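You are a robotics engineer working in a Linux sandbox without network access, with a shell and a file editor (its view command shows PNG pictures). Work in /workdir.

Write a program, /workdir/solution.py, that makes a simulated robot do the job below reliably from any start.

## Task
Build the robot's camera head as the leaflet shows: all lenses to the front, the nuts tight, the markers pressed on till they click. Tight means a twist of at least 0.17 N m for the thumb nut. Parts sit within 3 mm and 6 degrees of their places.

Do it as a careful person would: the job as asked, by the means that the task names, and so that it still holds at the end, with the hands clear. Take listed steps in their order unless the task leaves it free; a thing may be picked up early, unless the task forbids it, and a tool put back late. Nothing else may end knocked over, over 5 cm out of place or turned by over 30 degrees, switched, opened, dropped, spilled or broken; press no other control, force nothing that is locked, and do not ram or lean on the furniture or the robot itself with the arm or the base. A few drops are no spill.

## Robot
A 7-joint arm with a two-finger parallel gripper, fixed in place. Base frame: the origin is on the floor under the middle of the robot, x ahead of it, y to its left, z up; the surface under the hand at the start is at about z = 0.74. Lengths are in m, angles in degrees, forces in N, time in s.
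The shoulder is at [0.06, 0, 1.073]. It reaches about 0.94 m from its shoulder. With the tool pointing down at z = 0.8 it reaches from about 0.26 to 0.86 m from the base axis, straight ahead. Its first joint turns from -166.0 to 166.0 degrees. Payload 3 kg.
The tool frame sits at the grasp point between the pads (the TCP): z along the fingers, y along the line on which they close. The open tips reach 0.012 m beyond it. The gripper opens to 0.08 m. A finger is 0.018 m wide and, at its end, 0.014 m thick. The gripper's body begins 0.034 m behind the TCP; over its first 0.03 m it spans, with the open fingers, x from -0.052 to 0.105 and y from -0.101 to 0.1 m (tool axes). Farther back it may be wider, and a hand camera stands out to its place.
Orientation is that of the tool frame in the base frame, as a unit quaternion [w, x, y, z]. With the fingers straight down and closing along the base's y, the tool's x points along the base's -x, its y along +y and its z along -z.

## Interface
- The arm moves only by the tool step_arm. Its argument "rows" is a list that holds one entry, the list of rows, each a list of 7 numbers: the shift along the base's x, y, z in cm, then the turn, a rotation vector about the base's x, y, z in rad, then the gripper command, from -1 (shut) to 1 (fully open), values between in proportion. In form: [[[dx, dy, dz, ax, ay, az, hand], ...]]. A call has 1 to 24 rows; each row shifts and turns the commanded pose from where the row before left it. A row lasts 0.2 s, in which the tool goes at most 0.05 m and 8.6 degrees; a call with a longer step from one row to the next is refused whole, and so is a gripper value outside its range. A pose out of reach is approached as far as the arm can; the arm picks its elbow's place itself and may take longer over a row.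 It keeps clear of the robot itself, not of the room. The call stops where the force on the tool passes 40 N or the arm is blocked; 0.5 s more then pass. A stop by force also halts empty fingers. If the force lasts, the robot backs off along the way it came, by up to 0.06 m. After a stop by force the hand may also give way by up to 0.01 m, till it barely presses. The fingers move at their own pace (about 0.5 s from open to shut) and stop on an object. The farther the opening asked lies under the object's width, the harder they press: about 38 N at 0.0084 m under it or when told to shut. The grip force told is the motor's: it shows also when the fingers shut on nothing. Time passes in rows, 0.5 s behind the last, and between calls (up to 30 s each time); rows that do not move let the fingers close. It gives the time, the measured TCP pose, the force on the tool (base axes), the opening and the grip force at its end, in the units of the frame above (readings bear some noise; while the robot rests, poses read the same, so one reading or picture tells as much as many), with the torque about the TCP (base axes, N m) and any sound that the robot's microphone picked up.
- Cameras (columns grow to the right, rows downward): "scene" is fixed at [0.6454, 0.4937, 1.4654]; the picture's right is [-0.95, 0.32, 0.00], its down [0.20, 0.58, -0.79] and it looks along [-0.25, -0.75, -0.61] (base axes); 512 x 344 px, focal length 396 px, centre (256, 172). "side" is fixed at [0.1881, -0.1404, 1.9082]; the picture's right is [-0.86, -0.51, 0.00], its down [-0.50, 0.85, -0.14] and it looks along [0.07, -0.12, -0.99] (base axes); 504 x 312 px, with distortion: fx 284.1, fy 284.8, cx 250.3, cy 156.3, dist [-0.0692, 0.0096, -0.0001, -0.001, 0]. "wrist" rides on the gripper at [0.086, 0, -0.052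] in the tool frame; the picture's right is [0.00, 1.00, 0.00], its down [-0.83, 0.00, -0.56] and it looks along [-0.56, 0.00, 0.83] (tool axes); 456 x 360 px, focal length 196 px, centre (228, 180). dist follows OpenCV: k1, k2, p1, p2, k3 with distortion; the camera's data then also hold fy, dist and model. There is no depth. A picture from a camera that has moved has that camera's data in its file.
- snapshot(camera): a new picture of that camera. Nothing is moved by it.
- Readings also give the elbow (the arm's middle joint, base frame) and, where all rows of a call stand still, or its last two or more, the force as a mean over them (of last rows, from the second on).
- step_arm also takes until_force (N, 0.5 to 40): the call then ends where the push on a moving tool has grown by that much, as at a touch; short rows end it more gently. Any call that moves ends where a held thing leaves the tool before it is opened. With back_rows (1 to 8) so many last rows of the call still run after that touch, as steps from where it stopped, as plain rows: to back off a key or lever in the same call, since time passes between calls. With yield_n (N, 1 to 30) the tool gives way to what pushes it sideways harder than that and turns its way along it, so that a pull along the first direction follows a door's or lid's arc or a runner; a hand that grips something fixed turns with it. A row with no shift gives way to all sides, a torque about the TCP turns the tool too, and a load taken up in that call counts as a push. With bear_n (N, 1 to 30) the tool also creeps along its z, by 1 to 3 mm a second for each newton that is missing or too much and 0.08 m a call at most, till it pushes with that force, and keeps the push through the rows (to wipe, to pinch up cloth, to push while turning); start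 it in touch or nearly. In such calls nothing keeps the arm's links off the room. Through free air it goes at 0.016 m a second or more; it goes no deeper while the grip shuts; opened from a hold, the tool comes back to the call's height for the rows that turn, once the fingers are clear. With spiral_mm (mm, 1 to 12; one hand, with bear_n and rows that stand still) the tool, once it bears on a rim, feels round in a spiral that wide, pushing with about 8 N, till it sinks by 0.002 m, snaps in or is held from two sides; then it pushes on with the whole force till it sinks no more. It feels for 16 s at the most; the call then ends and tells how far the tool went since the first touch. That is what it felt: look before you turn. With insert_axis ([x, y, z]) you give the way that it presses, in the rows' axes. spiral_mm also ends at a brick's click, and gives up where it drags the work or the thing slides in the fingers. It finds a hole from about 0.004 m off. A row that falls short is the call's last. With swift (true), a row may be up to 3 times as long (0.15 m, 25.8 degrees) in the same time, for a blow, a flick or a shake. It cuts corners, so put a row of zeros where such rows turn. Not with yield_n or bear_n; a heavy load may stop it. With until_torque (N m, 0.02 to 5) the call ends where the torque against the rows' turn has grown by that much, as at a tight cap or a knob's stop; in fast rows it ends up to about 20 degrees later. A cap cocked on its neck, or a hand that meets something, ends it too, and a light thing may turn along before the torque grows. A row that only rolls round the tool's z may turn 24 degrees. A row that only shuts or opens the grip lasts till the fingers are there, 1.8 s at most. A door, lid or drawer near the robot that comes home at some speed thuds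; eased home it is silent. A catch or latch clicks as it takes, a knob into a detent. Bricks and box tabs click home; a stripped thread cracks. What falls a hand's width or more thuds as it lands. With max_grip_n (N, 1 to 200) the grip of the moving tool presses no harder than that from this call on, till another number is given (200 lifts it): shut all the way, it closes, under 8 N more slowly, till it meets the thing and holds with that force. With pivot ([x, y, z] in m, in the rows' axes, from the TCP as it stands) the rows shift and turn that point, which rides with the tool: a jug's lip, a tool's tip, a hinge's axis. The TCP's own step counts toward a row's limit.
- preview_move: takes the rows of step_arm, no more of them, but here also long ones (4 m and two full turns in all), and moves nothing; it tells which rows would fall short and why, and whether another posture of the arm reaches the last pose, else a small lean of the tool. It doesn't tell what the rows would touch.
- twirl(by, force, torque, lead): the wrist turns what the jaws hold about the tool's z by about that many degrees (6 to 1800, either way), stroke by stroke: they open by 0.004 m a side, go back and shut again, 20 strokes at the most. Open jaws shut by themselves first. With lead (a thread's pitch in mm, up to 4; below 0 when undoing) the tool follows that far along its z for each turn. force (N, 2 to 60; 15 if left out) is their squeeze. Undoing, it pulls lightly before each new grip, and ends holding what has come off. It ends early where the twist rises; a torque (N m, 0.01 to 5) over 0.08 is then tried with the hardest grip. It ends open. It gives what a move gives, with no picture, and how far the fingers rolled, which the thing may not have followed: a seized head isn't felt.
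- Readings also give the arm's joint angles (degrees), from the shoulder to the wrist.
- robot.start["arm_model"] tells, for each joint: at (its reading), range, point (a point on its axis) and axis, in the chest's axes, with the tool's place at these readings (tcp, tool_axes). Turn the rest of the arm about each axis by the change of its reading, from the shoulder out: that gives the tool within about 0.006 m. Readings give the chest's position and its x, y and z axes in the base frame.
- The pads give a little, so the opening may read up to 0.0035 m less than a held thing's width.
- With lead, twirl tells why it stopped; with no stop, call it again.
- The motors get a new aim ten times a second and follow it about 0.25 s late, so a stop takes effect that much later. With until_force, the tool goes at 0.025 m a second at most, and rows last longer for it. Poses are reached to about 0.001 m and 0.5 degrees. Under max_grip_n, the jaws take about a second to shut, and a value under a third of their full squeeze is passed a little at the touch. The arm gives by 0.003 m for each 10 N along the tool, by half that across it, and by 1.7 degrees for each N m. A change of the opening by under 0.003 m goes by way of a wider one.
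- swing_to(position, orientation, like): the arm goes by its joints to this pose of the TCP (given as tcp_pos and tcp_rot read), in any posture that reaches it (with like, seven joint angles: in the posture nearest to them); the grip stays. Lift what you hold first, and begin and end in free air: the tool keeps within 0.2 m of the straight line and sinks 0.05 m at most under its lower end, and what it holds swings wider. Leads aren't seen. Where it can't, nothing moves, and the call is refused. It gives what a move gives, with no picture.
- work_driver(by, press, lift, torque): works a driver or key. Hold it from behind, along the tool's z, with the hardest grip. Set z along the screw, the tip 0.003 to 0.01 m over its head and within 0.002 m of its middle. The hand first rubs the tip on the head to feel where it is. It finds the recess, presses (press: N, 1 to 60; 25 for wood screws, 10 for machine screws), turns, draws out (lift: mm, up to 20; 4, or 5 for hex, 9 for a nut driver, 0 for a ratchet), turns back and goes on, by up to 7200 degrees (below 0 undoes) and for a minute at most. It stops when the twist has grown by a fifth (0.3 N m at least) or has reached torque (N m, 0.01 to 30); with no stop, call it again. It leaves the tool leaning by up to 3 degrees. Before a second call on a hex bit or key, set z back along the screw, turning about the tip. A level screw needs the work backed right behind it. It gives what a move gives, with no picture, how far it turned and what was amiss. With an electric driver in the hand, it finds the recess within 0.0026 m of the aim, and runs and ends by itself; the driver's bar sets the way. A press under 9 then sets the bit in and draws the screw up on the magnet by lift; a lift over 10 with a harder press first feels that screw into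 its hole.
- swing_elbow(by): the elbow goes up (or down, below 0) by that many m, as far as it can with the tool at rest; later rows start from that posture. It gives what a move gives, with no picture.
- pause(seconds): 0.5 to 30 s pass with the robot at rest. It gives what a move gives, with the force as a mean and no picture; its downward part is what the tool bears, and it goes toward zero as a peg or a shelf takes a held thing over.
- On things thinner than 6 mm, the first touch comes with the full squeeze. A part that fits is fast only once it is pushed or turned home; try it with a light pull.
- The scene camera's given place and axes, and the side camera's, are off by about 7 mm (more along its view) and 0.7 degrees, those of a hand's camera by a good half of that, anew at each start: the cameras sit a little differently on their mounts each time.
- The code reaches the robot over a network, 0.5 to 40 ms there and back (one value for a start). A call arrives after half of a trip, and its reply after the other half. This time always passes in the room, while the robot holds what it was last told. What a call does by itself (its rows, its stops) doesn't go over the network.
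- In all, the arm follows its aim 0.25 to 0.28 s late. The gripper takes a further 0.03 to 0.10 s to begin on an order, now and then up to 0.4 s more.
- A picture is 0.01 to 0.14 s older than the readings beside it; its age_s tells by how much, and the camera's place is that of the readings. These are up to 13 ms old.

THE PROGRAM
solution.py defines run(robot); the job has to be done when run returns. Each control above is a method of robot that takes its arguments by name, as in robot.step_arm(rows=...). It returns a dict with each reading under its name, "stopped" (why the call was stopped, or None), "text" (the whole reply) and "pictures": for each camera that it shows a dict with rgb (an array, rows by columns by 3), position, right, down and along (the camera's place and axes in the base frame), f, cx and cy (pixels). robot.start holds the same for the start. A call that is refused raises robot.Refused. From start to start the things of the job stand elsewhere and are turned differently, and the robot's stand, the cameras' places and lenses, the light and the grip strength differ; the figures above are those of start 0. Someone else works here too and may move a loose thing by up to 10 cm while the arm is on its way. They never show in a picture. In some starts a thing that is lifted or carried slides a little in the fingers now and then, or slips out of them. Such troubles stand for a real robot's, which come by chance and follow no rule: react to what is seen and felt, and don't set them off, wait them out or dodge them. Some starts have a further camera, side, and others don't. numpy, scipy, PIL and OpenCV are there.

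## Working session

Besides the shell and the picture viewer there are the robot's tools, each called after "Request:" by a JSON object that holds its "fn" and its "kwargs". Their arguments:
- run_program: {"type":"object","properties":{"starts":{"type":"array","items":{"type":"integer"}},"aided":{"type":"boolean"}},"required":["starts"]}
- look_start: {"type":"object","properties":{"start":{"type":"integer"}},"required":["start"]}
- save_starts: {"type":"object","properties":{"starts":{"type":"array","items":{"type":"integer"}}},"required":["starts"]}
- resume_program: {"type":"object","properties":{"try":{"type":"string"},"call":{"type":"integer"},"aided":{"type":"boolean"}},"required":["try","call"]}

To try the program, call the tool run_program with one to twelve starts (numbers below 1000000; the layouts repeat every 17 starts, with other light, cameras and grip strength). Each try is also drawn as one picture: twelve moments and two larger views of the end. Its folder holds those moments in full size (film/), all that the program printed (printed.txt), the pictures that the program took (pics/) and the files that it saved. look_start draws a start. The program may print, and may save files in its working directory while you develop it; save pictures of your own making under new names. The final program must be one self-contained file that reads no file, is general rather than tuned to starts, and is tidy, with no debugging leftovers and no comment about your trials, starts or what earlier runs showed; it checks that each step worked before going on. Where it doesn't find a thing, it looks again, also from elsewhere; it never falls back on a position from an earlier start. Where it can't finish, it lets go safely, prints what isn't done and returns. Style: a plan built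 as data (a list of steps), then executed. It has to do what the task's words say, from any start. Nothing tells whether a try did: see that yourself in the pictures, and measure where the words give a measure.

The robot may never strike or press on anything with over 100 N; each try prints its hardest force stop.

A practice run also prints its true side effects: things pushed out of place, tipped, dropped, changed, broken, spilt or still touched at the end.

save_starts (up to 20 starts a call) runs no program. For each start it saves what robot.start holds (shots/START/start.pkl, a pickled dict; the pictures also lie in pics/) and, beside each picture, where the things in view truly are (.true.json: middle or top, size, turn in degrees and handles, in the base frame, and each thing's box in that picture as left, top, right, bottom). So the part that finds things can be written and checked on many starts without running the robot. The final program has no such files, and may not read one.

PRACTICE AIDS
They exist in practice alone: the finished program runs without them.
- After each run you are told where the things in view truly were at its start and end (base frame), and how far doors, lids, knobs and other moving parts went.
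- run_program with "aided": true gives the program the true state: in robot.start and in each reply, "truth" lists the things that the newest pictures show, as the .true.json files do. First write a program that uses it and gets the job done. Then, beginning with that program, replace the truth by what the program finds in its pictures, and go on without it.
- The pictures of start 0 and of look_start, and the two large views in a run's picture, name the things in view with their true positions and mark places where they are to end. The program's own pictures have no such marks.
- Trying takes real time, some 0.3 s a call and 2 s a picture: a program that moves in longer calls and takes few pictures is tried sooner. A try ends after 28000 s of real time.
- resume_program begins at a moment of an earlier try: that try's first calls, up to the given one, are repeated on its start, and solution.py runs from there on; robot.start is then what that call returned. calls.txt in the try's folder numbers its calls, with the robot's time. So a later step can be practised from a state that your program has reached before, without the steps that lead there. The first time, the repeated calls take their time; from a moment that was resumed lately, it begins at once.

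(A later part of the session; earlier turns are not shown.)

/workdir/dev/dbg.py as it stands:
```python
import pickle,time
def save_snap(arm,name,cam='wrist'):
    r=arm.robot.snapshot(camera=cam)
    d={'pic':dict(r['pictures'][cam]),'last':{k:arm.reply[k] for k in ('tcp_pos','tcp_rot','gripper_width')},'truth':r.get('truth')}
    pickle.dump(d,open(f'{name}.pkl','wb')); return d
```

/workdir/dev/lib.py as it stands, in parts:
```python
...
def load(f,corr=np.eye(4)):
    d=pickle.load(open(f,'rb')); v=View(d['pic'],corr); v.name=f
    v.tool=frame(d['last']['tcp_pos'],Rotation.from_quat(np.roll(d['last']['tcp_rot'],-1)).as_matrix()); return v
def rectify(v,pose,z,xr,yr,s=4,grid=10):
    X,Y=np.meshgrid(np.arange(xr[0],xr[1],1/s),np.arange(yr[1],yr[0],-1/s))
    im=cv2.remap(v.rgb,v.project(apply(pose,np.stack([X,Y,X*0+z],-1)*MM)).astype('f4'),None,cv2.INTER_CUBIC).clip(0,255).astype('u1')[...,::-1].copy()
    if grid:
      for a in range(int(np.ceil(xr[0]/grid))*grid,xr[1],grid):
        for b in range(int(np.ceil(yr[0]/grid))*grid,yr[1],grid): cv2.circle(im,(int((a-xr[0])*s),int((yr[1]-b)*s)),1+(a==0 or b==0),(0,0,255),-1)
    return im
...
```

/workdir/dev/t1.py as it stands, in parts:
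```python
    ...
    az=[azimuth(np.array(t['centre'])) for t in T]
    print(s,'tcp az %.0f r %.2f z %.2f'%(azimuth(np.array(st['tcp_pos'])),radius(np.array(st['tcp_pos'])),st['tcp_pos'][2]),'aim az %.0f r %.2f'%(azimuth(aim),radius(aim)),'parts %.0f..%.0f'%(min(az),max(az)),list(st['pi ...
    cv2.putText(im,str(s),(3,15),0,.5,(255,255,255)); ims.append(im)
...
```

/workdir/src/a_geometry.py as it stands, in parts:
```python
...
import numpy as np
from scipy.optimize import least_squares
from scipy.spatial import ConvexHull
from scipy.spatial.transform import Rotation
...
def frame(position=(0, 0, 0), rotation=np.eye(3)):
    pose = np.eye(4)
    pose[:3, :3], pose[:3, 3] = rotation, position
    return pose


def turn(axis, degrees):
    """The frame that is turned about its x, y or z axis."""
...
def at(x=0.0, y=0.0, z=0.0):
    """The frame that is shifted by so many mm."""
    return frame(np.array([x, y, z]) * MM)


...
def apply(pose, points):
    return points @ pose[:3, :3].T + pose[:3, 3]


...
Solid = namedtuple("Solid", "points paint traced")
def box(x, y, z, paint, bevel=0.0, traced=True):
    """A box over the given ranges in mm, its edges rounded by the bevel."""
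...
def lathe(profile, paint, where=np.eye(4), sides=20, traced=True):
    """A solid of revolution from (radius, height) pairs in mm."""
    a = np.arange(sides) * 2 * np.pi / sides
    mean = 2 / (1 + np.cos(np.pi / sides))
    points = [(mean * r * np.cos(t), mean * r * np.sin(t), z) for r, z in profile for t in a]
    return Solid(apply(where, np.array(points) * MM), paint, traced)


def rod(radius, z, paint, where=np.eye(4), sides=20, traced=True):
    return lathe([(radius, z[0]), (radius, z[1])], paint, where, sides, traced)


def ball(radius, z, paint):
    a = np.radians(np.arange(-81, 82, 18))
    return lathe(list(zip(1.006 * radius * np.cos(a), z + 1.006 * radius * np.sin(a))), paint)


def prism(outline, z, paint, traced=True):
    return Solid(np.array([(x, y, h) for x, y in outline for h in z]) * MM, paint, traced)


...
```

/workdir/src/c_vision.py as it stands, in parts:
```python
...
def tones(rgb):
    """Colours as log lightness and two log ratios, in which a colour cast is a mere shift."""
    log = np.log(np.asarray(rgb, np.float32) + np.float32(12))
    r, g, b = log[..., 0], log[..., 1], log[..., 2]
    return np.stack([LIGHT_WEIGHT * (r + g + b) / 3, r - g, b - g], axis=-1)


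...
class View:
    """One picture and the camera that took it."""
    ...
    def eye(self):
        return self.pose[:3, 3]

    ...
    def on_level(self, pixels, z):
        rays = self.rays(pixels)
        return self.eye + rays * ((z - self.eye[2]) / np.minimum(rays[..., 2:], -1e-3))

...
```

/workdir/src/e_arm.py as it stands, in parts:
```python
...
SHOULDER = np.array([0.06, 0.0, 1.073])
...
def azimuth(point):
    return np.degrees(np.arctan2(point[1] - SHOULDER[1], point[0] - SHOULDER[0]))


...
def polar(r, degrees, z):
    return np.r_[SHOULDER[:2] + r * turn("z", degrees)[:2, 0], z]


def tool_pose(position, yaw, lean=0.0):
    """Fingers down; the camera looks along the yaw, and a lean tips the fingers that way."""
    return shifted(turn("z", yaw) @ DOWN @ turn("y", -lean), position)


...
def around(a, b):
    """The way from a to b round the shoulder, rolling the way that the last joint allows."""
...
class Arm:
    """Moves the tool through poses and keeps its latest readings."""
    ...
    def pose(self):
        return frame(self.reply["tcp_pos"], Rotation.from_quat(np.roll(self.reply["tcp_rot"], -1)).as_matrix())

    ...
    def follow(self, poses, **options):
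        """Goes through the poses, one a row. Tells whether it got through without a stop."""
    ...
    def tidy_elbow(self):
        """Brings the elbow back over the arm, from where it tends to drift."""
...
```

View /workdir/v/a.png

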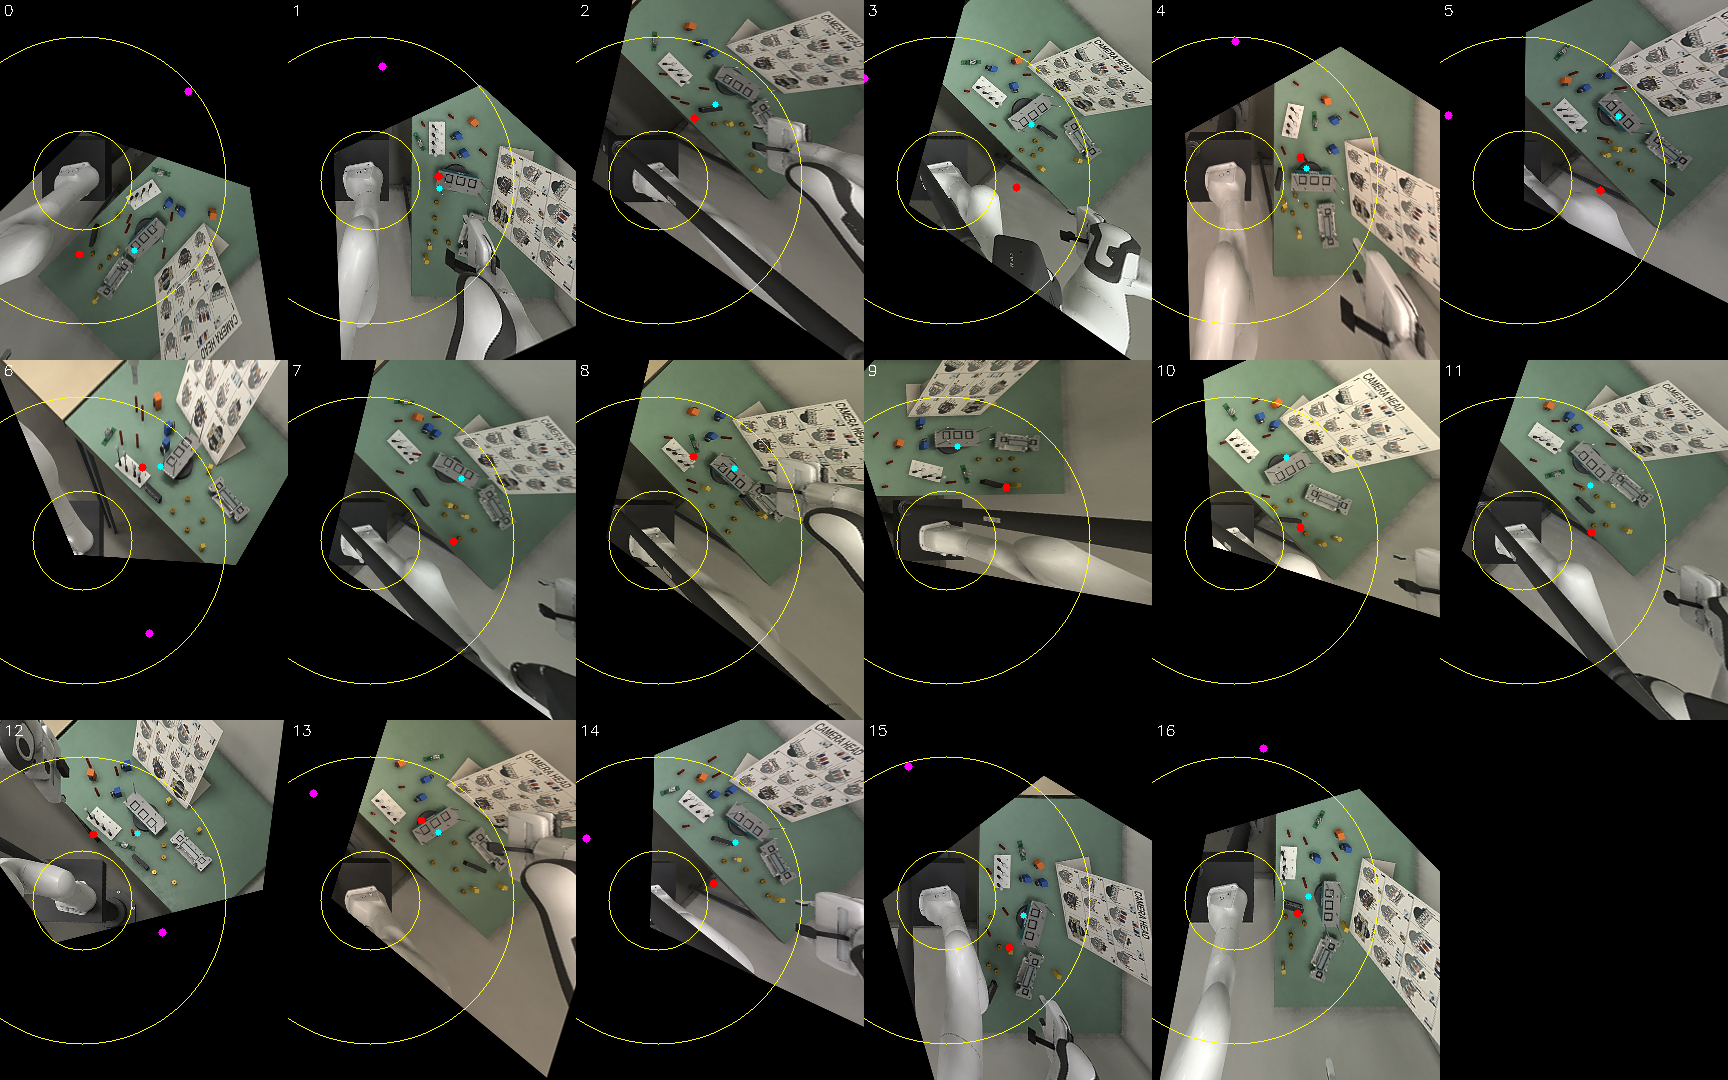

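```bash
cd /workdir && python - <<'EOF'
s=open('src/a_geometry.py').read()
s=s.replace("from scipy.optimize import least_squares\n","")
s=s.replace('''def ball(radius, z, paint):
    a = np.radians(np.arange(-81, 82, 18))
    return lathe(list(zip(1.006 * radius * np.cos(a), z + 1.006 * radius * np.sin(a))), paint)
''','''def ball(radius, z, paint, where=np.eye(4)):
    a = np.radians(np.arange(-81, 82, 18))
    return lathe(list(zip(1.006 * radius * np.cos(a), z + 1.006 * radius * np.sin(a))), paint, where)
''')
open('src/a_geometry.py','w').write(s)
EOF
cat > src/b_parts.py <<'EOF'


# ---------------------------------------------------------------- the parts
# Sizes in mm. Each part's origin lies under the middle of its body, and its front faces -y.

COLOURS = {
    "table": (100, 128, 102), "metal": (160, 158, 155), "white": (205, 203, 195), "ball": (150, 150, 150),
    "dark": (34, 34, 34), "foot": (62, 62, 64), "steel": (95, 95, 95), "teal": (28, 85, 90),
    "blue": (38, 62, 125), "orange": (170, 78, 32), "red": (115, 28, 20), "yellow": (150, 118, 24),
    "brass": (125, 88, 22), "bore": (42, 22, 12), "green": (40, 88, 48), "hand": (130, 134, 134),
}
PAINT = {name: index for index, name in enumerate(COLOURS)}
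FORWARD = turn("x", 90)
STUDS = [(-108, -32), (-108, 32), (108, -32), (108, 32)]
DECK, STUD_TOP, SPACER_HEIGHT, PLATE, STAND, TRAY_TOP = 46.0, 105.0, 42.0, 6.0, 20.0, 8.0


def pocket(x, y, width, depth, floor, paint):
    """Four low walls round a place of the given inner size."""
    a, b, wall, z = width / 2, depth / 2, 2.7, (floor, floor + 4.7)
    return [box((x - a - wall, x + a + wall), (y + s * b, y + s * (b + wall))[::s], z, paint) for s in (-1, 1)] + \
           [box((x + s * a, x + s * (a + wall))[::s], (y - b - wall, y + b + wall), z, paint) for s in (-1, 1)]


def sheet(outline, z, paint):
    """A flat piece whose top catches the light while its sides stay dim."""
    return [prism(outline, (z[1] - 0.3, z[1]), paint), prism(outline, (z[0], z[1] - 0.3), "steel", traced=False)]


def rectangle(a, b):
    return [(-a, -b), (a, -b), (a, b), (-a, b)]


def hole(radius, x, y, z, paint):
    return rod(radius, (z - 0.1, z + 0.02), paint, at(x, y), 16)


def base_solids():
    solids = sheet(rectangle(120, 44), (DECK - 6, DECK), "metal")
    solids += [rod(74, (0, 14), "foot", sides=40), rod(25, (14, DECK - 6), "foot", traced=False),
               box((-95, 95), (-48, -44), (DECK - 20, DECK - 0.1), "teal")]
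    for x, width in ((-62, 31.8), (0, 37.8), (62, 31.8)):
        solids += pocket(x, -16, width, 35.8, DECK, "dark")
    solids += [rod(3, (DECK, STUD_TOP - 2), "steel", at(x, y), 12, traced=False) for x, y in STUDS]
    return solids + [rod(2.5, (DECK, DECK + 10), "steel", at(x, 28), 12, traced=False) for x in (-47, 47)]


def top_plate_solids():
    solids = sheet(rectangle(90, 27), (0, PLATE), "metal")
    for s in (-1, 1):
        end = [(s * x, k * y) for x, y in ((78, 27), (94, 44), (120, 44)) for k in (-1, 1)]
        solids += sheet(end, (0, PLATE), "metal") + pocket(s * 84, 0, 23.7, 23.7, PLATE, "dark")
    solids += pocket(0, -11, 111.7, 25.7, PLATE, "teal")
    return solids + [rod(3, (PLATE, PLATE + 10), "steel", at(x, 18), 12, traced=False) for x in (-54, -18, 18, 54)]


def stand_solids():
    rails = [box((x - 5, x + 5), (-41, 41), (4, STAND), "metal", traced=False) for x in (-60, 60)]
    return rails + [box((-72, 72), (-45, 45), (0, 4), "metal", traced=False)]


def tray_solids():
    pins = [rod(3, (TRAY_TOP, TRAY_TOP + 10), "steel", at(x, y), 12, traced=False)
            for x in (-69, -23, 23, 69) for y in (-24, 24)]
    return sheet(rectangle(91.5, 44.3), (0, TRAY_TOP), "white") + pins


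def leaflet_solids():
    face = Solid(apply(turn("x", 60), box((-210, 210), (0, 297), (-2, 0), "white").points), "white", True)
    return [face]


def board_solids():
    chips = [box((x - 7, x + 7), (-7, 7), (3, 6), "dark") for x in (-29, 29)]
    holes = [hole(3, x, 0, 3, "table") for x in (-47, 47)]
    return [box((-55, 55), (-13, 13), (0, 3), "green"), box((-16, 16), (-11, 11), (3, 22), "metal")] + chips + holes


def blue_camera_solids():
    axis = at(z=18) @ FORWARD
    return [box((-15, 15), (-17, 17), (0, 32), "blue", 1.5), rod(9, (17, 22), "dark", axis), rod(11, (22, 39), "dark", axis)]


def orange_camera_solids():
    return [box((-18, 18), (-17, 17), (0, 34), "orange", 1.5), rod(11, (17, 25), "dark", at(z=19.3) @ FORWARD)]


def lamp_solids():
    return [box((-11, 11), (-11, 11), (0, 30), "yellow", 1), rod(9, (11, 14), "metal", at(z=18.8) @ FORWARD)]


def spacer_solids():
    return [rod(7.5, (0, SPACER_HEIGHT), "red"), hole(3.6, 0, 0, SPACER_HEIGHT, "bore")]


def nut_solids():
    return [rod(12.2, (5.5, 15), "brass"), rod(7, (0, 5.5), "brass"), hole(3, 0, 0, 15, "bore")]


def sensor_solids():
    return [box((-55, 55), (-12, 12), (0, 27), "dark", 3)]


def marker_solids(height):
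    return [rod(7.4, (0, 17.2), "dark"), rod(2.9, (17.2, height - 8), "dark", sides=12), ball(9.5, height, "ball")]
EOF
cat > dev/e5.py <<'EOF'
def table_outline(view):
    tone = cv2.GaussianBlur(tones(view.rgb), (0, 0), 1.5)
    pixels = np.stack(np.meshgrid(*map(np.arange, view.size)), -1)
    places = view.on_level(pixels, 0.74)[..., :2]
    near = np.linalg.norm(places - SHOULDER[:2], axis=-1) < 1.1
    greenness = -tone[..., 1] - tone[..., 2]
    colour = np.median(tone[near & (greenness > np.percentile(greenness[near], 70))], axis=0)
    mask = near & (np.linalg.norm((tone - colour) * [0.2, 1, 1], axis=-1) < 0.09)
    _, labels, stats, _ = cv2.connectedComponentsWithStats(cv2.morphologyEx(mask.astype(np.uint8), cv2.MORPH_OPEN, np.ones((5, 5))))
    big = 1 + np.flatnonzero(stats[1:, cv2.CC_STAT_AREA] > 0.15 * stats[1:, cv2.CC_STAT_AREA].max())
    return cv2.convexHull(places[np.isin(labels, big)].astype(np.float32))
def bearings(hull):
    inside=[a for a in range(-160,161,2) if cv2.pointPolygonTest(hull,tuple(polar(.62,a,0)[:2]),True)>0.12]
    return np.linspace(inside[0],inside[-1],1+int(np.ceil((inside[-1]-inside[0])/22)))
def run(robot):
    arm=Arm(robot)
    hull=table_outline(View(robot.start['pictures']['scene'])); B=bearings(hull)
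    if abs(azimuth(arm.pose[:3,3])-B[0])>abs(azimuth(arm.pose[:3,3])-B[-1]): B=B[::-1]
    pickle.dump({'scene':dict(robot.start['pictures']['scene']),'truth':robot.start.get('truth')},open('start.pkl','wb'))
    k=0
    for r,bs in ((.36,B),(.62,B[::-1])):
        for b in bs:
            p=tool_pose(polar(r,b,1.05),b,-15); ok=arm.follow(around(arm.aim,p)); arm.tidy_elbow()
            e=np.linalg.norm(arm.pose[:3,3]-p[:3,3])
            if not ok or e>.003: print('short',r,b,e,arm.reply['joint angles'])
            save_snap(arm,'sv_%02d'%k); k+=1
EOF
cat > dev/t2.py <<'EOF'
exec(open('dev/lib.py').read());exec(open('dev/e5.py').read())
ims=[]
for s in list(range(17))+[18,19,20,21,22,23,24,25,26,27,28,35,52]:
    st=pickle.load(open(f'shots/{s}/start.pkl','rb')); v=View(st['pictures']['scene'])
    im=rectify(v,frame([0,0,.74]),0,(-400,1200),(-1000,1000),s=.1,grid=0)
    def P(p): return int((p[0]*1000+400)*.1),int((1000-p[1]*1000)*.1)
    h=table_outline(v); cv2.polylines(im,[np.array([P(p) for p in h[:,0]])],True,(0,255,255))
    for b in bearings(h): cv2.circle(im,P(polar(.62,b,0)),2,(0,0,255),-1)
    ims.append(im)
cv2.imwrite('v/a.png',np.vstack([np.hstack(ims[i:i+10]) for i in range(0,30,10)]))
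EOF
python dev/t2.py
```

```text
(no output)
```

View /workdir/v/a.png

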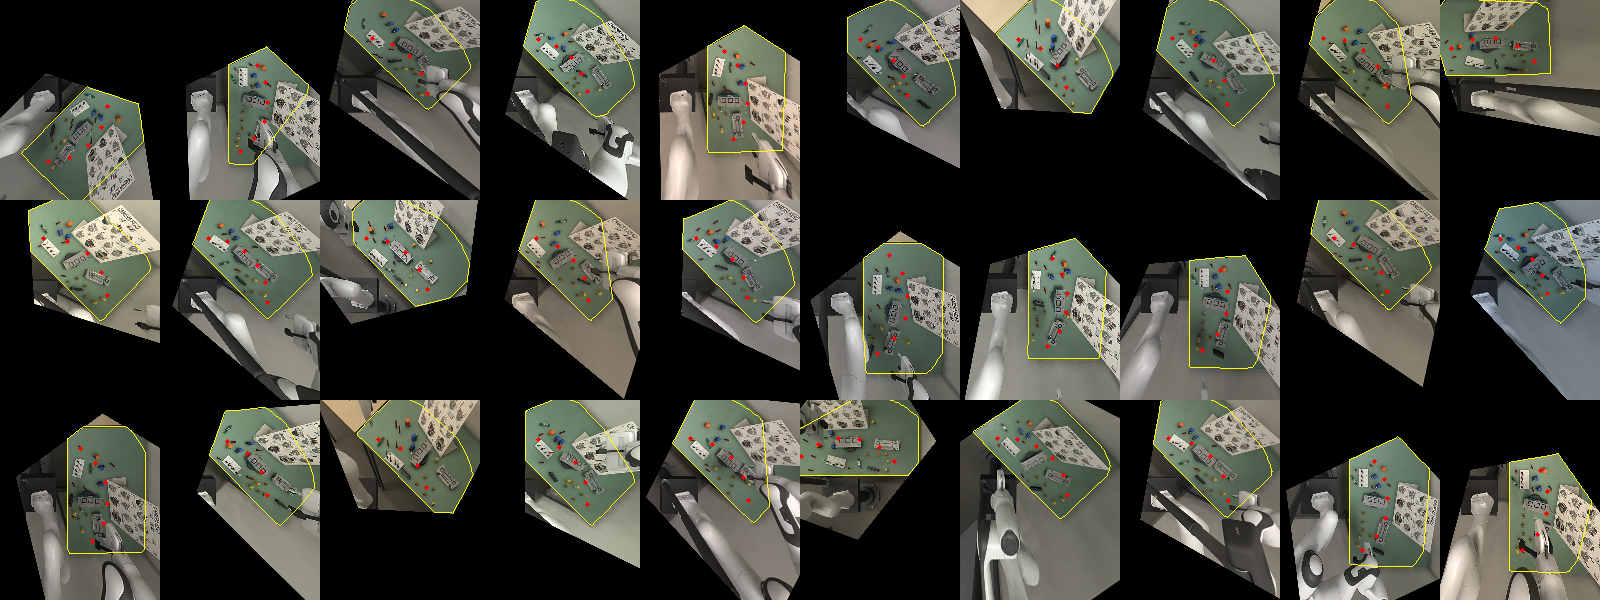

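```bash
cd /workdir && sed -i 's/> 0.15 \* stats/> 0.04 * stats/' dev/e5.py && cat src/*.py dev/dbg.py dev/e5.py > solution.py
```

```text
(no output)
```

Request:
{"fn": "run_program", "kwargs": {"starts": [0,2,3,4,5,6,7,8,9], "aided": true}}

```text
start 0: the program ran to its end; ended at 20 s after 23 calls; force stops 0; side effects: none; picture: runs/010_start0/film.png
truly, at the start (base frame, m): head base middle [0.41, -0.297, 0.793], turned -135.0 degrees; blue camera middle [0.52, -0.13, 0.756], turned -45.0 degrees; blue camera middle [0.589, -0.166, 0.756], turned -124.0 degrees; orange camera middle [0.766, -0.184, 0.757], turned -101.0 degrees; circuit board middle [0.48, 0.038, 0.751], turned 162.0 degrees; spacer middle [0.3, -0.264, 0.761], turned -115.0 degrees; spacer middle [0.5, -0.401, 0.761], turned 124.0 degrees; spacer middle [0.543, -0.197, 0.761], turned -118.0 degrees; spacer middle [0.308, -0.21, 0.761], turned 134.0 degrees; top plate middle [0.235, -0.539, 0.768], turned -125.0 degrees; depth sensor middle [0.107, -0.312, 0.753], turned -103.0 degrees; yellow lamp middle [0.238, -0.395, 0.755], turned 144.0 degrees; yellow lamp middle [0.121, -0.664, 0.755], turned 117.0 degrees; thumb nut middle [0.239, -0.209, 0.747], turned 134.0 degrees; thumb nut middle [0.188, -0.443, 0.747], turned -99.0 degrees; thumb nut middle [0.138, -0.498, 0.747], turned -158.0 degrees
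truly, at the end (base frame, m): head base middle [0.41, -0.297, 0.793], turned -135.0 degrees; blue camera middle [0.52, -0.13, 0.756], turned -45.0 degrees; blue camera middle [0.589, -0.166, 0.756], turned -124.0 degrees; orange camera middle [0.766, -0.184, 0.757], turned -101.0 degrees; circuit board middle [0.48, 0.038, 0.751], turned 162.0 degrees; spacer middle [0.3, -0.264, 0.761], turned -115.0 degrees; spacer middle [0.5, -0.401, 0.761], turned 124.0 degrees; spacer middle [0.543, -0.197, 0.761], turned -118.0 degrees; spacer middle [0.308, -0.21, 0.761], turned 134.0 degrees; top plate middle [0.235, -0.539, 0.768], turned -125.0 degrees; depth sensor middle [0.107, -0.312, 0.753], turned -103.0 degrees; yellow lamp middle [0.238, -0.395, 0.755], turned 144.0 degrees; yellow lamp middle [0.121, -0.664, 0.755], turned 117.0 degrees; thumb nut middle [0.239, -0.209, 0.747], turned 134.0 degrees; thumb nut middle [0.188, -0.443, 0.747], turned -99.0 degrees; thumb nut middle [0.138, -0.498, 0.747], turned -158.0 degrees

start 2: the program ran to its end; ended at 19 s after 22 calls; force stops 0; side effects: none; picture: runs/010_start2/film.png
truly, at the start (base frame, m): head base middle [0.442, 0.537, 0.793], turned -32.0 degrees; blue camera middle [0.328, 0.69, 0.756], turned -50.0 degrees; blue camera middle [0.269, 0.754, 0.756], turned -79.0 degrees; orange camera middle [0.212, 0.84, 0.757], turned -20.0 degrees; circuit board middle [0.031, 0.765, 0.751], turned 87.0 degrees; spacer middle [0.129, 0.455, 0.761], turned 87.0 degrees; spacer middle [0.285, 0.505, 0.761], turned -62.0 degrees; spacer middle [0.179, 0.428, 0.761], turned 51.0 degrees; spacer middle [0.063, 0.585, 0.761], turned -20.0 degrees; top plate middle [0.644, 0.332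, 0.768], turned -56.0 degrees; depth sensor middle [0.328, 0.391, 0.753], turned -173.0 degrees; yellow lamp middle [0.578, 0.058, 0.755], turned -28.0 degrees; yellow lamp middle [0.423, 0.313, 0.755], turned -66.0 degrees; thumb nut middle [0.353, 0.306, 0.747], turned -100.0 degrees; thumb nut middle [0.507, 0.304, 0.747], turned 31.0 degrees; thumb nut middle [0.536, 0.255, 0.747], turned -62.0 degrees
truly, at the end (base frame, m): head base middle [0.442, 0.537, 0.793], turned -32.0 degrees; blue camera middle [0.328, 0.69, 0.756], turned -50.0 degrees; blue camera middle [0.269, 0.754, 0.756], turned -79.0 degrees; orange camera middle [0.212, 0.84, 0.757], turned -20.0 degrees; circuit board middle [0.031, 0.765, 0.751], turned 87.0 degrees; spacer middle [0.129, 0.455, 0.761], turned 87.0 degrees; spacer middle [0.285, 0.505, 0.761], turned -62.0 degrees; spacer middle [0.179, 0.428, 0.761], turned 51.0 degrees; spacer middle [0.063, 0.585, 0.761], turned -20.0 degrees; top plate middle [0.644, 0.332, 0.768], turned -56.0 degrees; depth sensor middle [0.328, 0.391, 0.753], turned -173.0 degrees; yellow lamp middle [0.578, 0.058, 0.755], turned -28.0 degrees; yellow lamp middle [0.423, 0.313, 0.755], turned -66.0 degrees; thumb nut middle [0.353, 0.306, 0.747], turned -100.0 degrees; thumb nut middle [0.507, 0.304, 0.747], turned 31.0 degrees; thumb nut middle [0.536, 0.255, 0.747], turned -62.0 degrees
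short 0.36 25.5 0.003783201859702191 [24.3, -22.7, 0.7, 142.7, 0.4, 75.0, -0.8]

start 3: the program ran to its end; ended at 20 s after 23 calls; force stops 0; side effects: none; picture: runs/010_start3/film.png
truly, at the start (base frame, m): head base middle [0.481, 0.376, 0.793], turned 37.0 degrees; blue camera middle [0.413, 0.508, 0.756], turned 19.0 degrees; blue camera middle [0.284, 0.615, 0.756], turned -106.0 degrees; orange camera middle [0.42, 0.656, 0.757], turned -71.0 degrees; circuit board middle [0.183, 0.649, 0.751], turned 3.0 degrees; spacer middle [0.293, 0.303, 0.761], turned -148.0 degrees; spacer middle [0.477, 0.579, 0.761], turned -161.0 degrees; spacer middle [0.15, 0.49, 0.761], turned -125.0 degrees; spacer middle [0.476, 0.706, 0.761], turned 79.0 degrees; top plate middle [0.779, 0.227, 0.768], turned -54.0 degrees; depth sensor middle [0.595, 0.261, 0.753], turned -34.0 degrees; yellow lamp middle [0.563, 0.059, 0.755], turned 50.0 degrees; yellow lamp middle [0.763, 0.106, 0.755], turned -23.0 degrees; thumb nut middle [0.459, 0.159, 0.747], turned -25.0 degrees; thumb nut middle [0.523, 0.13, 0.747], turned -13.0 degrees; thumb nut middle [0.534, 0.21, 0.747], turned -80.0 degrees
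truly, at the end (base frame, m): head base middle [0.481, 0.376, 0.793], turned 37.0 degrees; blue camera middle [0.413, 0.508, 0.756], turned 19.0 degrees; blue camera middle [0.284, 0.615, 0.756], turned -106.0 degrees; orange camera middle [0.42, 0.656, 0.757], turned -71.0 degrees; circuit board middle [0.183, 0.649, 0.751], turned 3.0 degrees; spacer middle [0.293, 0.303, 0.761], turned -148.0 degrees; spacer middle [0.477, 0.579, 0.761], turned -161.0 degrees; spacer middle [0.15, 0.49, 0.761], turned -125.0 degrees; spacer middle [0.476, 0.706, 0.761], turned 79.0 degrees; top plate middle [0.779, 0.227, 0.768], turned -54.0 degrees; depth sensor middle [0.595, 0.261, 0.753], turned -34.0 degrees; yellow lamp middle [0.563, 0.059, 0.755], turned 50.0 degrees; yellow lamp middle [0.763, 0.106, 0.755], turned -23.0 degrees; thumb nut middle [0.459, 0.159, 0.747], turned -25.0 degrees; thumb nut middle [0.523, 0.13, 0.747], turned -13.0 degrees; thumb nut middle [0.534, 0.21, 0.747], turned -80.0 degrees
short 0.62 43.0 0.0043801628321615445 [43.3, 23.3, 0.1, 87.3, 0.1, 84.6, 0.3]

start 4: the program ran to its end; ended at 24 s after 26 calls; force stops 0; side effects: none; picture: runs/010_start4/film.png
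truly, at the start (base frame, m): head base middle [0.487, 0.016, 0.793], turned 177.0 degrees; blue camera middle [0.604, 0.165, 0.756], turned -66.0 degrees; blue camera middle [0.621, 0.334, 0.756], turned 117.0 degrees; orange camera middle [0.564, 0.44, 0.757], turned -78.0 degrees; circuit board middle [0.516, 0.315, 0.751], turned -86.0 degrees; spacer middle [0.334, 0.17, 0.761], turned 148.0 degrees; spacer middle [0.72, 0.363, 0.761], turned -147.0 degrees; spacer middle [0.451, 0.125, 0.761], turned -158.0 degrees; spacer middle [0.4, 0.535, 0.761], turned 53.0 degrees; top plate middle [0.584, -0.246, 0.768], turned -84.0 degrees; depth sensor middle [0.312, 0.005, 0.753], turned 78.0 degrees; yellow lamp middle [0.342, -0.126, 0.755], turned 114.0 degrees; yellow lamp middle [0.422, -0.294, 0.755], turned 168.0 degrees; thumb nut middle [0.407, -0.095, 0.747], turned -92.0 degrees; thumb nut middle [0.468, -0.152, 0.747], turned -58.0 degrees; thumb nut middle [0.339, -0.173, 0.747], turned -74.0 degrees
truly, at the end (base frame, m): head base middle [0.487, 0.016, 0.793], turned 177.0 degrees; blue camera middle [0.604, 0.165, 0.756], turned -66.0 degrees; blue camera middle [0.621, 0.334, 0.756], turned 117.0 degrees; orange camera middle [0.564, 0.44, 0.757], turned -78.0 degrees; circuit board middle [0.516, 0.315, 0.751], turned -86.0 degrees; spacer middle [0.334, 0.17, 0.761], turned 148.0 degrees; spacer middle [0.72, 0.363, 0.761], turned -147.0 degrees; spacer middle [0.451, 0.125, 0.761], turned -158.0 degrees; spacer middle [0.4, 0.535, 0.761], turned 53.0 degrees; top plate middle [0.584, -0.246, 0.768], turned -84.0 degrees; depth sensor middle [0.312, 0.005, 0.753], turned 78.0 degrees; yellow lamp middle [0.342, -0.126, 0.755], turned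 114.0 degrees; yellow lamp middle [0.422, -0.294, 0.755], turned 168.0 degrees; thumb nut middle [0.407, -0.095, 0.747], turned -92.0 degrees; thumb nut middle [0.468, -0.152, 0.747], turned -58.0 degrees; thumb nut middle [0.339, -0.173, 0.747], turned -74.0 degrees
short 0.36 15.199999999999996 0.00398212664498802 [18.9, -22.6, -3.6, 143.6, -1.7, 73.9, 1.2]
short 0.36 -3.200000000000003 0.006567746889155403 [9.5, -23.2, -11.2, 143.1, -3.3, 74.8, 4.4]
short 0.36 -21.6 0.004317299747177755 [-21.6, -21.9, 0.2, 142.2, -0.5, 74.4, 0.2]
short 0.62 -21.6 0.0034528219201793503 [-19.4, 23.3, -2.6, 86.9, 1.0, 84.6, -0.6]
short 0.62 -3.200000000000003 0.00420521863706424 [-7.3, 23.2, 5.0, 88.2, -2.2, 83.7, 1.2]

start 5: the program ran to its end; ended at 19 s after 23 calls; force stops 0; side effects: none; picture: runs/010_start5/film.png
truly, at the start (base frame, m): head base middle [0.541, 0.379, 0.793], turned -46.0 degrees; blue camera middle [0.375, 0.506, 0.756], turned -58.0 degrees; blue camera middle [0.482, 0.577, 0.756], turned -94.0 degrees; orange camera middle [0.281, 0.545, 0.757], turned -10.0 degrees; circuit board middle [0.275, 0.713, 0.751], turned 49.0 degrees; spacer middle [0.176, 0.426, 0.761], turned 74.0 degrees; spacer middle [0.318, 0.588, 0.761], turned 44.0 degrees; spacer middle [0.568, 0.509, 0.761], turned -85.0 degrees; spacer middle [0.476, 0.24, 0.761], turned -140.0 degrees; top plate middle [0.818, 0.179, 0.768], turned -39.0 degrees; depth sensor middle [0.803, -0.023, 0.753], turned 141.0 degrees; yellow lamp middle [0.497, 0.153, 0.755], turned -64.0 degrees; yellow lamp middle [0.557, 0.185, 0.755], turned -12.0 degrees; thumb nut middle [0.527, 0.221, 0.747], turned -22.0 degrees; thumb nut middle [0.654, 0.174, 0.747], turned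 -12.0 degrees; thumb nut middle [0.642, 0.066, 0.747], turned -10.0 degrees
truly, at the end (base frame, m): head base middle [0.541, 0.379, 0.793], turned -46.0 degrees; blue camera middle [0.375, 0.506, 0.756], turned -58.0 degrees; blue camera middle [0.482, 0.577, 0.756], turned -94.0 degrees; orange camera middle [0.281, 0.545, 0.757], turned -10.0 degrees; circuit board middle [0.275, 0.713, 0.751], turned 49.0 degrees; spacer middle [0.176, 0.426, 0.761], turned 74.0 degrees; spacer middle [0.318, 0.588, 0.761], turned 44.0 degrees; spacer middle [0.568, 0.509, 0.761], turned -85.0 degrees; spacer middle [0.476, 0.24, 0.761], turned -140.0 degrees; top plate middle [0.818, 0.179, 0.768], turned -39.0 degrees; depth sensor middle [0.803, -0.023, 0.753], turned 141.0 degrees; yellow lamp middle [0.497, 0.153, 0.755], turned -64.0 degrees; yellow lamp middle [0.557, 0.185, 0.755], turned -12.0 degrees; thumb nut middle [0.527, 0.221, 0.747], turned -22.0 degrees; thumb nut middle [0.654, 0.174, 0.747], turned -12.0 degrees; thumb nut middle [0.642, 0.066, 0.747], turned -10.0 degrees
short 0.36 40.0 0.003999122472627189 [39.4, -21.8, 1.1, 142.5, 0.3, 74.5, 0.2]
short 0.62 76.0 0.0031263646662451484 [75.2, 23.6, 0.7, 87.0, -0.2, 84.4, -0.2]
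short 0.62 58.0 0.003235517278013682 [62.8, 23.0, -5.5, 87.7, 1.7, 84.3, -1.1]
short 0.62 40.0 0.003886971676147243 [52.3, 24.0, -14.9, 87.0, 5.8, 85.1, -3.3]

start 6: the program ran to its end; ended at 18 s after 18 calls; force stops 0; side effects: none; picture: runs/010_start6/film.png
truly, at the start (base frame, m): head base middle [0.601, 0.408, 0.793], turned -128.0 degrees; blue camera middle [0.546, 0.595, 0.756], turned 120.0 degrees; blue camera middle [0.519, 0.494, 0.756], turned -43.0 degrees; orange camera middle [0.478, 0.731, 0.757], turned -69.0 degrees; circuit board middle [0.214, 0.57, 0.751], turned -124.0 degrees; spacer middle [0.287, 0.531, 0.761], turned -89.0 degrees; spacer middle [0.367, 0.711, 0.761], turned -32.0 degrees; spacer middle [0.4, 0.663, 0.761], turned 100.0 degrees; spacer middle [0.373, 0.515, 0.761], turned -130.0 degrees; top plate middle [0.861, 0.205, 0.768], turned -49.0 degrees; depth sensor middle [0.459, 0.244, 0.753], turned -44.0 degrees; yellow lamp middle [0.72, -0.047, 0.755], turned -165.0 degrees; yellow lamp middle [0.761, 0.372, 0.755], turned 163.0 degrees; thumb nut middle [0.645, 0.22, 0.747], turned 61.0 degrees; thumb nut middle [0.563, 0.153, 0.747], turned 66.0 degrees; thumb nut middle [0.727, 0.104, 0.747], turned -32.0 degrees
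truly, at the end (base frame, m): head base middle [0.601, 0.408, 0.793], turned -128.0 degrees; blue camera middle [0.546, 0.595, 0.756], turned 120.0 degrees; blue camera middle [0.519, 0.494, 0.756], turned -43.0 degrees; orange camera middle [0.478, 0.731, 0.757], turned -69.0 degrees; circuit board middle [0.214, 0.57, 0.751], turned -124.0 degrees; spacer middle [0.287, 0.531, 0.761], turned -89.0 degrees; spacer middle [0.367, 0.711, 0.761], turned -32.0 degrees; spacer middle [0.4, 0.663, 0.761], turned 100.0 degrees; spacer middle [0.373, 0.515, 0.761], turned -130.0 degrees; top plate middle [0.861, 0.205, 0.768], turned -49.0 degrees; depth sensor middle [0.459, 0.244, 0.753], turned -44.0 degrees; yellow lamp middle [0.72, -0.047, 0.755], turned -165.0 degrees; yellow lamp middle [0.761, 0.372, 0.755], turned 163.0 degrees; thumb nut middle [0.645, 0.22, 0.747], turned 61.0 degrees; thumb nut middle [0.563, 0.153, 0.747], turned 66.0 degrees; thumb nut middle [0.727, 0.104, 0.747], turned -32.0 degrees

start 7: the program ran to its end; ended at 24 s after 24 calls; force stops 0; side effects: none; picture: runs/010_start7/film.png
truly, at the start (base frame, m): head base middle [0.501, 0.398, 0.793], turned 149.0 degrees; blue camera middle [0.413, 0.588, 0.756], turned -43.0 degrees; blue camera middle [0.372, 0.621, 0.756], turned -37.0 degrees; orange camera middle [0.324, 0.682, 0.757], turned 68.0 degrees; circuit board middle [0.261, 0.769, 0.751], turned -5.0 degrees; spacer middle [0.422, 0.687, 0.761], turned -48.0 degrees; spacer middle [0.304, 0.485, 0.769], turned 172.0 degrees; spacer middle [0.22, 0.388, 0.761], turned -67.0 degrees; spacer middle [0.213, 0.664, 0.761], turned 43.0 degrees; top plate middle [0.742, 0.198, 0.768], turned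 -58.0 degrees; depth sensor middle [0.34, 0.248, 0.753], turned 125.0 degrees; yellow lamp middle [0.487, 0.209, 0.755], turned -18.0 degrees; yellow lamp middle [0.571, 0.149, 0.755], turned -97.0 degrees; thumb nut middle [0.535, 0.192, 0.747], turned -60.0 degrees; thumb nut middle [0.474, 0.151, 0.747], turned -21.0 degrees; thumb nut middle [0.555, 0.022, 0.747], turned -63.0 degrees
truly, at the end (base frame, m): head base middle [0.501, 0.398, 0.793], turned 149.0 degrees; blue camera middle [0.413, 0.588, 0.756], turned -43.0 degrees; blue camera middle [0.372, 0.621, 0.756], turned -37.0 degrees; orange camera middle [0.324, 0.682, 0.757], turned 68.0 degrees; circuit board middle [0.261, 0.769, 0.751], turned -5.0 degrees; spacer middle [0.422, 0.687, 0.761], turned -48.0 degrees; spacer middle [0.304, 0.485, 0.769], turned 172.0 degrees; spacer middle [0.22, 0.388, 0.761], turned -67.0 degrees; spacer middle [0.213, 0.664, 0.761], turned 43.0 degrees; top plate middle [0.742, 0.198, 0.768], turned -58.0 degrees; depth sensor middle [0.34, 0.248, 0.753], turned 125.0 degrees; yellow lamp middle [0.487, 0.209, 0.755], turned -18.0 degrees; yellow lamp middle [0.571, 0.149, 0.755], turned -97.0 degrees; thumb nut middle [0.535, 0.192, 0.747], turned -60.0 degrees; thumb nut middle [0.474, 0.151, 0.747], turned -21.0 degrees; thumb nut middle [0.555, 0.022, 0.747], turned -63.0 degrees
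short 0.62 84.0 0.0033904851484066684 [84.4, 23.5, -0.6, 87.0, -0.1, 84.3, -0.2]
short 0.62 62.0 0.00317801000081428 [68.2, 22.9, -7.8, 88.0, 2.9, 84.3, -2.3]
short 0.62 40.0 0.004251022926722882 [40.0, 22.7, 0.4, 88.2, -0.2, 84.3, 0.4]

start 8: the program ran to its end; ended at 24 s after 28 calls; force stops 0; side effects: none; picture: runs/010_start8/film.png
truly, at the start (base frame, m): head base middle [0.435, 0.415, 0.793], turned -42.0 degrees; blue camera middle [0.342, 0.604, 0.756], turned -47.0 degrees; blue camera middle [0.393, 0.722, 0.756], turned -34.0 degrees; orange camera middle [0.246, 0.748, 0.757], turned 152.0 degrees; circuit board middle [0.271, 0.566, 0.751], turned -69.0 degrees; spacer middle [0.427, 0.604, 0.761], turned 115.0 degrees; spacer middle [0.235, 0.36, 0.761], turned 103.0 degrees; spacer middle [0.244, 0.309, 0.761], turned 39.0 degrees; spacer middle [0.103, 0.6, 0.761], turned -177.0 degrees; top plate middle [0.665, 0.258, 0.768], turned -45.0 degrees; depth sensor middle [0.568, 0.243, 0.753], turned -47.0 degrees; yellow lamp middle [0.322, 0.325, 0.755], turned 154.0 degrees; yellow lamp middle [0.637, 0.175, 0.755], turned -50.0 degrees; thumb nut middle [0.368, 0.219, 0.747], turned 137.0 degrees; thumb nut middle [0.492, 0.149, 0.747], turned 74.0 degrees; thumb nut middle [0.512, 0.236, 0.747], turned -63.0 degrees
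truly, at the end (base frame, m): head base middle [0.435, 0.415, 0.793], turned -42.0 degrees; blue camera middle [0.342, 0.604, 0.756], turned -47.0 degrees; blue camera middle [0.393, 0.722, 0.756], turned -34.0 degrees; orange camera middle [0.246, 0.748, 0.757], turned 152.0 degrees; circuit board middle [0.271, 0.566, 0.751], turned -69.0 degrees; spacer middle [0.427, 0.604, 0.761], turned 115.0 degrees; spacer middle [0.235, 0.36, 0.761], turned 103.0 degrees; spacer middle [0.244, 0.309, 0.761], turned 39.0 degrees; spacer middle [0.103, 0.6, 0.761], turned -177.0 degrees; top plate middle [0.665, 0.258, 0.768], turned -45.0 degrees; depth sensor middle [0.568, 0.243, 0.753], turned -47.0 degrees; yellow lamp middle [0.322, 0.325, 0.755], turned 154.0 degrees; yellow lamp middle [0.637, 0.175, 0.755], turned -50.0 degrees; thumb nut middle [0.368, 0.219, 0.747], turned 137.0 degrees; thumb nut middle [0.492, 0.149, 0.747], turned 74.0 degrees; thumb nut middle [0.512, 0.236, 0.747], turned -63.0 degrees

start 9: the program ran to its end; ended at 21 s after 25 calls; force stops 0; side effects: none; picture: runs/010_start9/film.png
truly, at the start (base frame, m): head base middle [0.091, 0.548, 0.793], turned -179.0 degrees; blue camera middle [-0.064, 0.531, 0.756], turned 179.0 degrees; blue camera middle [-0.083, 0.643, 0.756], turned -4.0 degrees; orange camera middle [-0.209, 0.53, 0.757], turned -16.0 degrees; circuit board middle [0.184, 0.36, 0.751], turned -75.0 degrees; spacer middle [-0.339, 0.582, 0.761], turned -143.0 degrees; spacer middle [-0.264, 0.427, 0.761], turned 23.0 degrees; spacer middle [-0.293, 0.292, 0.761], turned -167.0 degrees; spacer middle [0.078, 0.313, 0.761], turned 160.0 degrees; top plate middle [0.457, 0.539, 0.768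], turned -6.0 degrees; depth sensor middle [0.32, 0.303, 0.753], turned 164.0 degrees; yellow lamp middle [0.325, 0.751, 0.755], turned 150.0 degrees; yellow lamp middle [0.452, 0.293, 0.755], turned 168.0 degrees; thumb nut middle [0.255, 0.445, 0.747], turned 71.0 degrees; thumb nut middle [0.374, 0.441, 0.747], turned -31.0 degrees; thumb nut middle [0.447, 0.447, 0.747], turned -145.0 degrees
truly, at the end (base frame, m): head base middle [0.091, 0.548, 0.793], turned -179.0 degrees; blue camera middle [-0.064, 0.531, 0.756], turned 179.0 degrees; blue camera middle [-0.083, 0.643, 0.756], turned -4.0 degrees; orange camera middle [-0.209, 0.53, 0.757], turned -16.0 degrees; circuit board middle [0.184, 0.36, 0.751], turned -75.0 degrees; spacer middle [-0.339, 0.582, 0.761], turned -143.0 degrees; spacer middle [-0.264, 0.427, 0.761], turned 23.0 degrees; spacer middle [-0.293, 0.292, 0.761], turned -167.0 degrees; spacer middle [0.078, 0.313, 0.761], turned 160.0 degrees; top plate middle [0.457, 0.539, 0.768], turned -6.0 degrees; depth sensor middle [0.32, 0.303, 0.753], turned 164.0 degrees; yellow lamp middle [0.325, 0.751, 0.755], turned 150.0 degrees; yellow lamp middle [0.452, 0.293, 0.755], turned 168.0 degrees; thumb nut middle [0.255, 0.445, 0.747], turned 71.0 degrees; thumb nut middle [0.374, 0.441, 0.747], turned -31.0 degrees; thumb nut middle [0.447, 0.447, 0.747], turned -145.0 degrees
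short 0.36 124.0 0.03306200470857745 [159.9, -28.7, -37.8, 142.3, -15.3, 77.2, 15.1]
short 0.62 124.0 0.16261702451872787 [158.0, -5.9, -36.6, 125.0, -3.0, 74.8, 2.7]
```

```bash
cd /workdir; cut -c1-330 runs/010_start9/calls.txt | head -40; cat dev/kin.py | cut -c1-300
```

```text
1 1.8 s step_arm
2 1.9 s snapshot
3 3.2 s step_arm
4 3.2 s snapshot
5 4.6 s step_arm
6 4.6 s snapshot
7 5.9 s step_arm
8 7.4 s swing_to
9 7.4 s snapshot
10 9.8 s step_arm
11 9.9 s snapshot
12 11.0 s step_arm
13 11.1 s snapshot
14 12.9 s step_arm
15 14.5 s swing_to
16 14.6 s snapshot
17 16.3 s step_arm
18 16.4 s snapshot
19 18.1 s step_arm
20 19.4 s swing_to
21 19.5 s snapshot
22 21.3 s step_arm
23 21.3 s snapshot
import numpy as np
def ik_flat(p,yaw):
    """tool down, arm in one vertical plane"""
    j1=np.degrees(np.arctan2(p[1],p[0]-0.06)); r=np.hypot(p[1],p[0]-0.06)-0.088; h=p[2]+0.207-1.073
    a=np.hypot(.316,.0825); b=np.hypot(.384,.0825); d=min(np.hypot(r,h),a+b-1e-4)
    j2=90-np.degrees(np.arctan2(h,r)+np.arccos((a*a+d*d-b*b)/(2*a*d))+np.arctan2(.0825,.316))
    j4=180-np.degrees(np.arccos((a*a+b*b-d*d)/(2*a*b))-np.arctan2(.0825,.316)-np.arctan2(.0825,.384))
    return [float(v) for v in (j1,j2,0,j4,0,180-j2-j4,(j1-yaw+225)%360-225)]
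```

View /workdir/runs/010_start9/film.png

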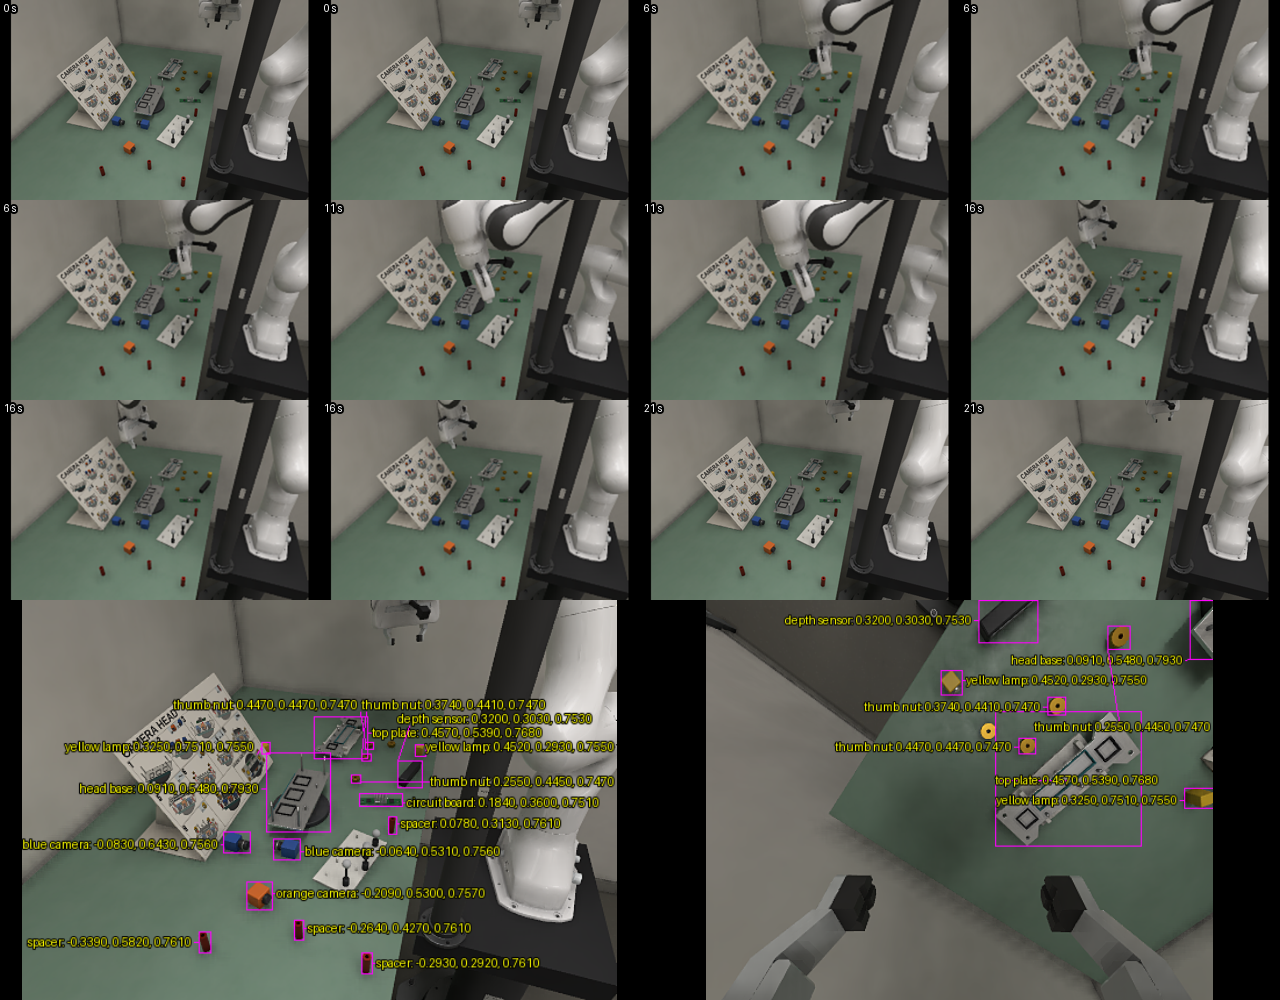

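```bash
cd /workdir && cat > dev/t3.py <<'EOF'
exec(open('dev/lib.py').read())
ims=[]
for s in (9,26,12,2,13,0,16,4):
    st=pickle.load(open(f'shots/{s}/start.pkl','rb'))
    for cam in ('scene','side'):
        v=View(st['pictures'][cam]); v.rgb=255*(v.rgb/255)**.55
        im=rectify(v,frame([0,0,.74]),0,(-400,400),(-400,400),s=.45,grid=100)
        cv2.putText(im,f'{s} {cam}',(3,15),0,.5,(255,255,255)); ims.append(im)
    print(s,st['pictures']['side']['position'])
cv2.imwrite('v/a.png',np.vstack([np.hstack(ims[i:i+4]) for i in range(0,16,4)]))
print(st['arm_model'])
EOF
python dev/t3.py
```

```text
9 [0.0773 0.6702 1.8573]
26 [-0.0699  0.8219  2.1634]
12 [0.1326 0.2492 1.8163]
2 [0.4069 0.5082 2.2365]
13 [0.3921 0.5813 1.8726]
0 [ 0.1881 -0.1404  1.9082]
16 [0.1705 0.4789 2.1273]
4 [0.8013 0.0338 1.7872]
{'at': [18.77, -29.58, 0.53, 145.23, 0.29, 64.36, 19.1], 'range': [[-164.0, 164.0], [-99.0, 99.0], [-164.0, 164.0], [6.0, 174.0], [-164.0, 164.0], [-33.0, 179.0], [-209.0, 119.0]], 'point': [[0.06, 0.0, 0.0], [0.06, 0.0, 0.0], [-0.0877, -0.0502, 0.2748], [-0.02, -0.0264, 0.3155], [0.3407, 0.099, 0.2237], [0.3407, 0.099, 0.2237], [0.4238, 0.1277, 0.1167]], 'axis': [[0.0, 0.0, 1.0], [-0.3217, 0.9468, 0.0], [-0.4674, -0.1588, 0.8696], [-0.3293, 0.9442, -0.0045], [0.8518, 0.295, -0.4329], [-0.3272, 0.9449, 0.0], [-0.0002, -0.0001, -1.0]], 'slides': [False, False, False, False, False, False, False], 'tcp': [0.4238, 0.1277, 0.0167], 'tool_axes': [[-1.0, -0.0001, 0.0002], [-0.0001, 1.0, -0.0001], [-0.0002, -0.0001, -1.0]]}
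```

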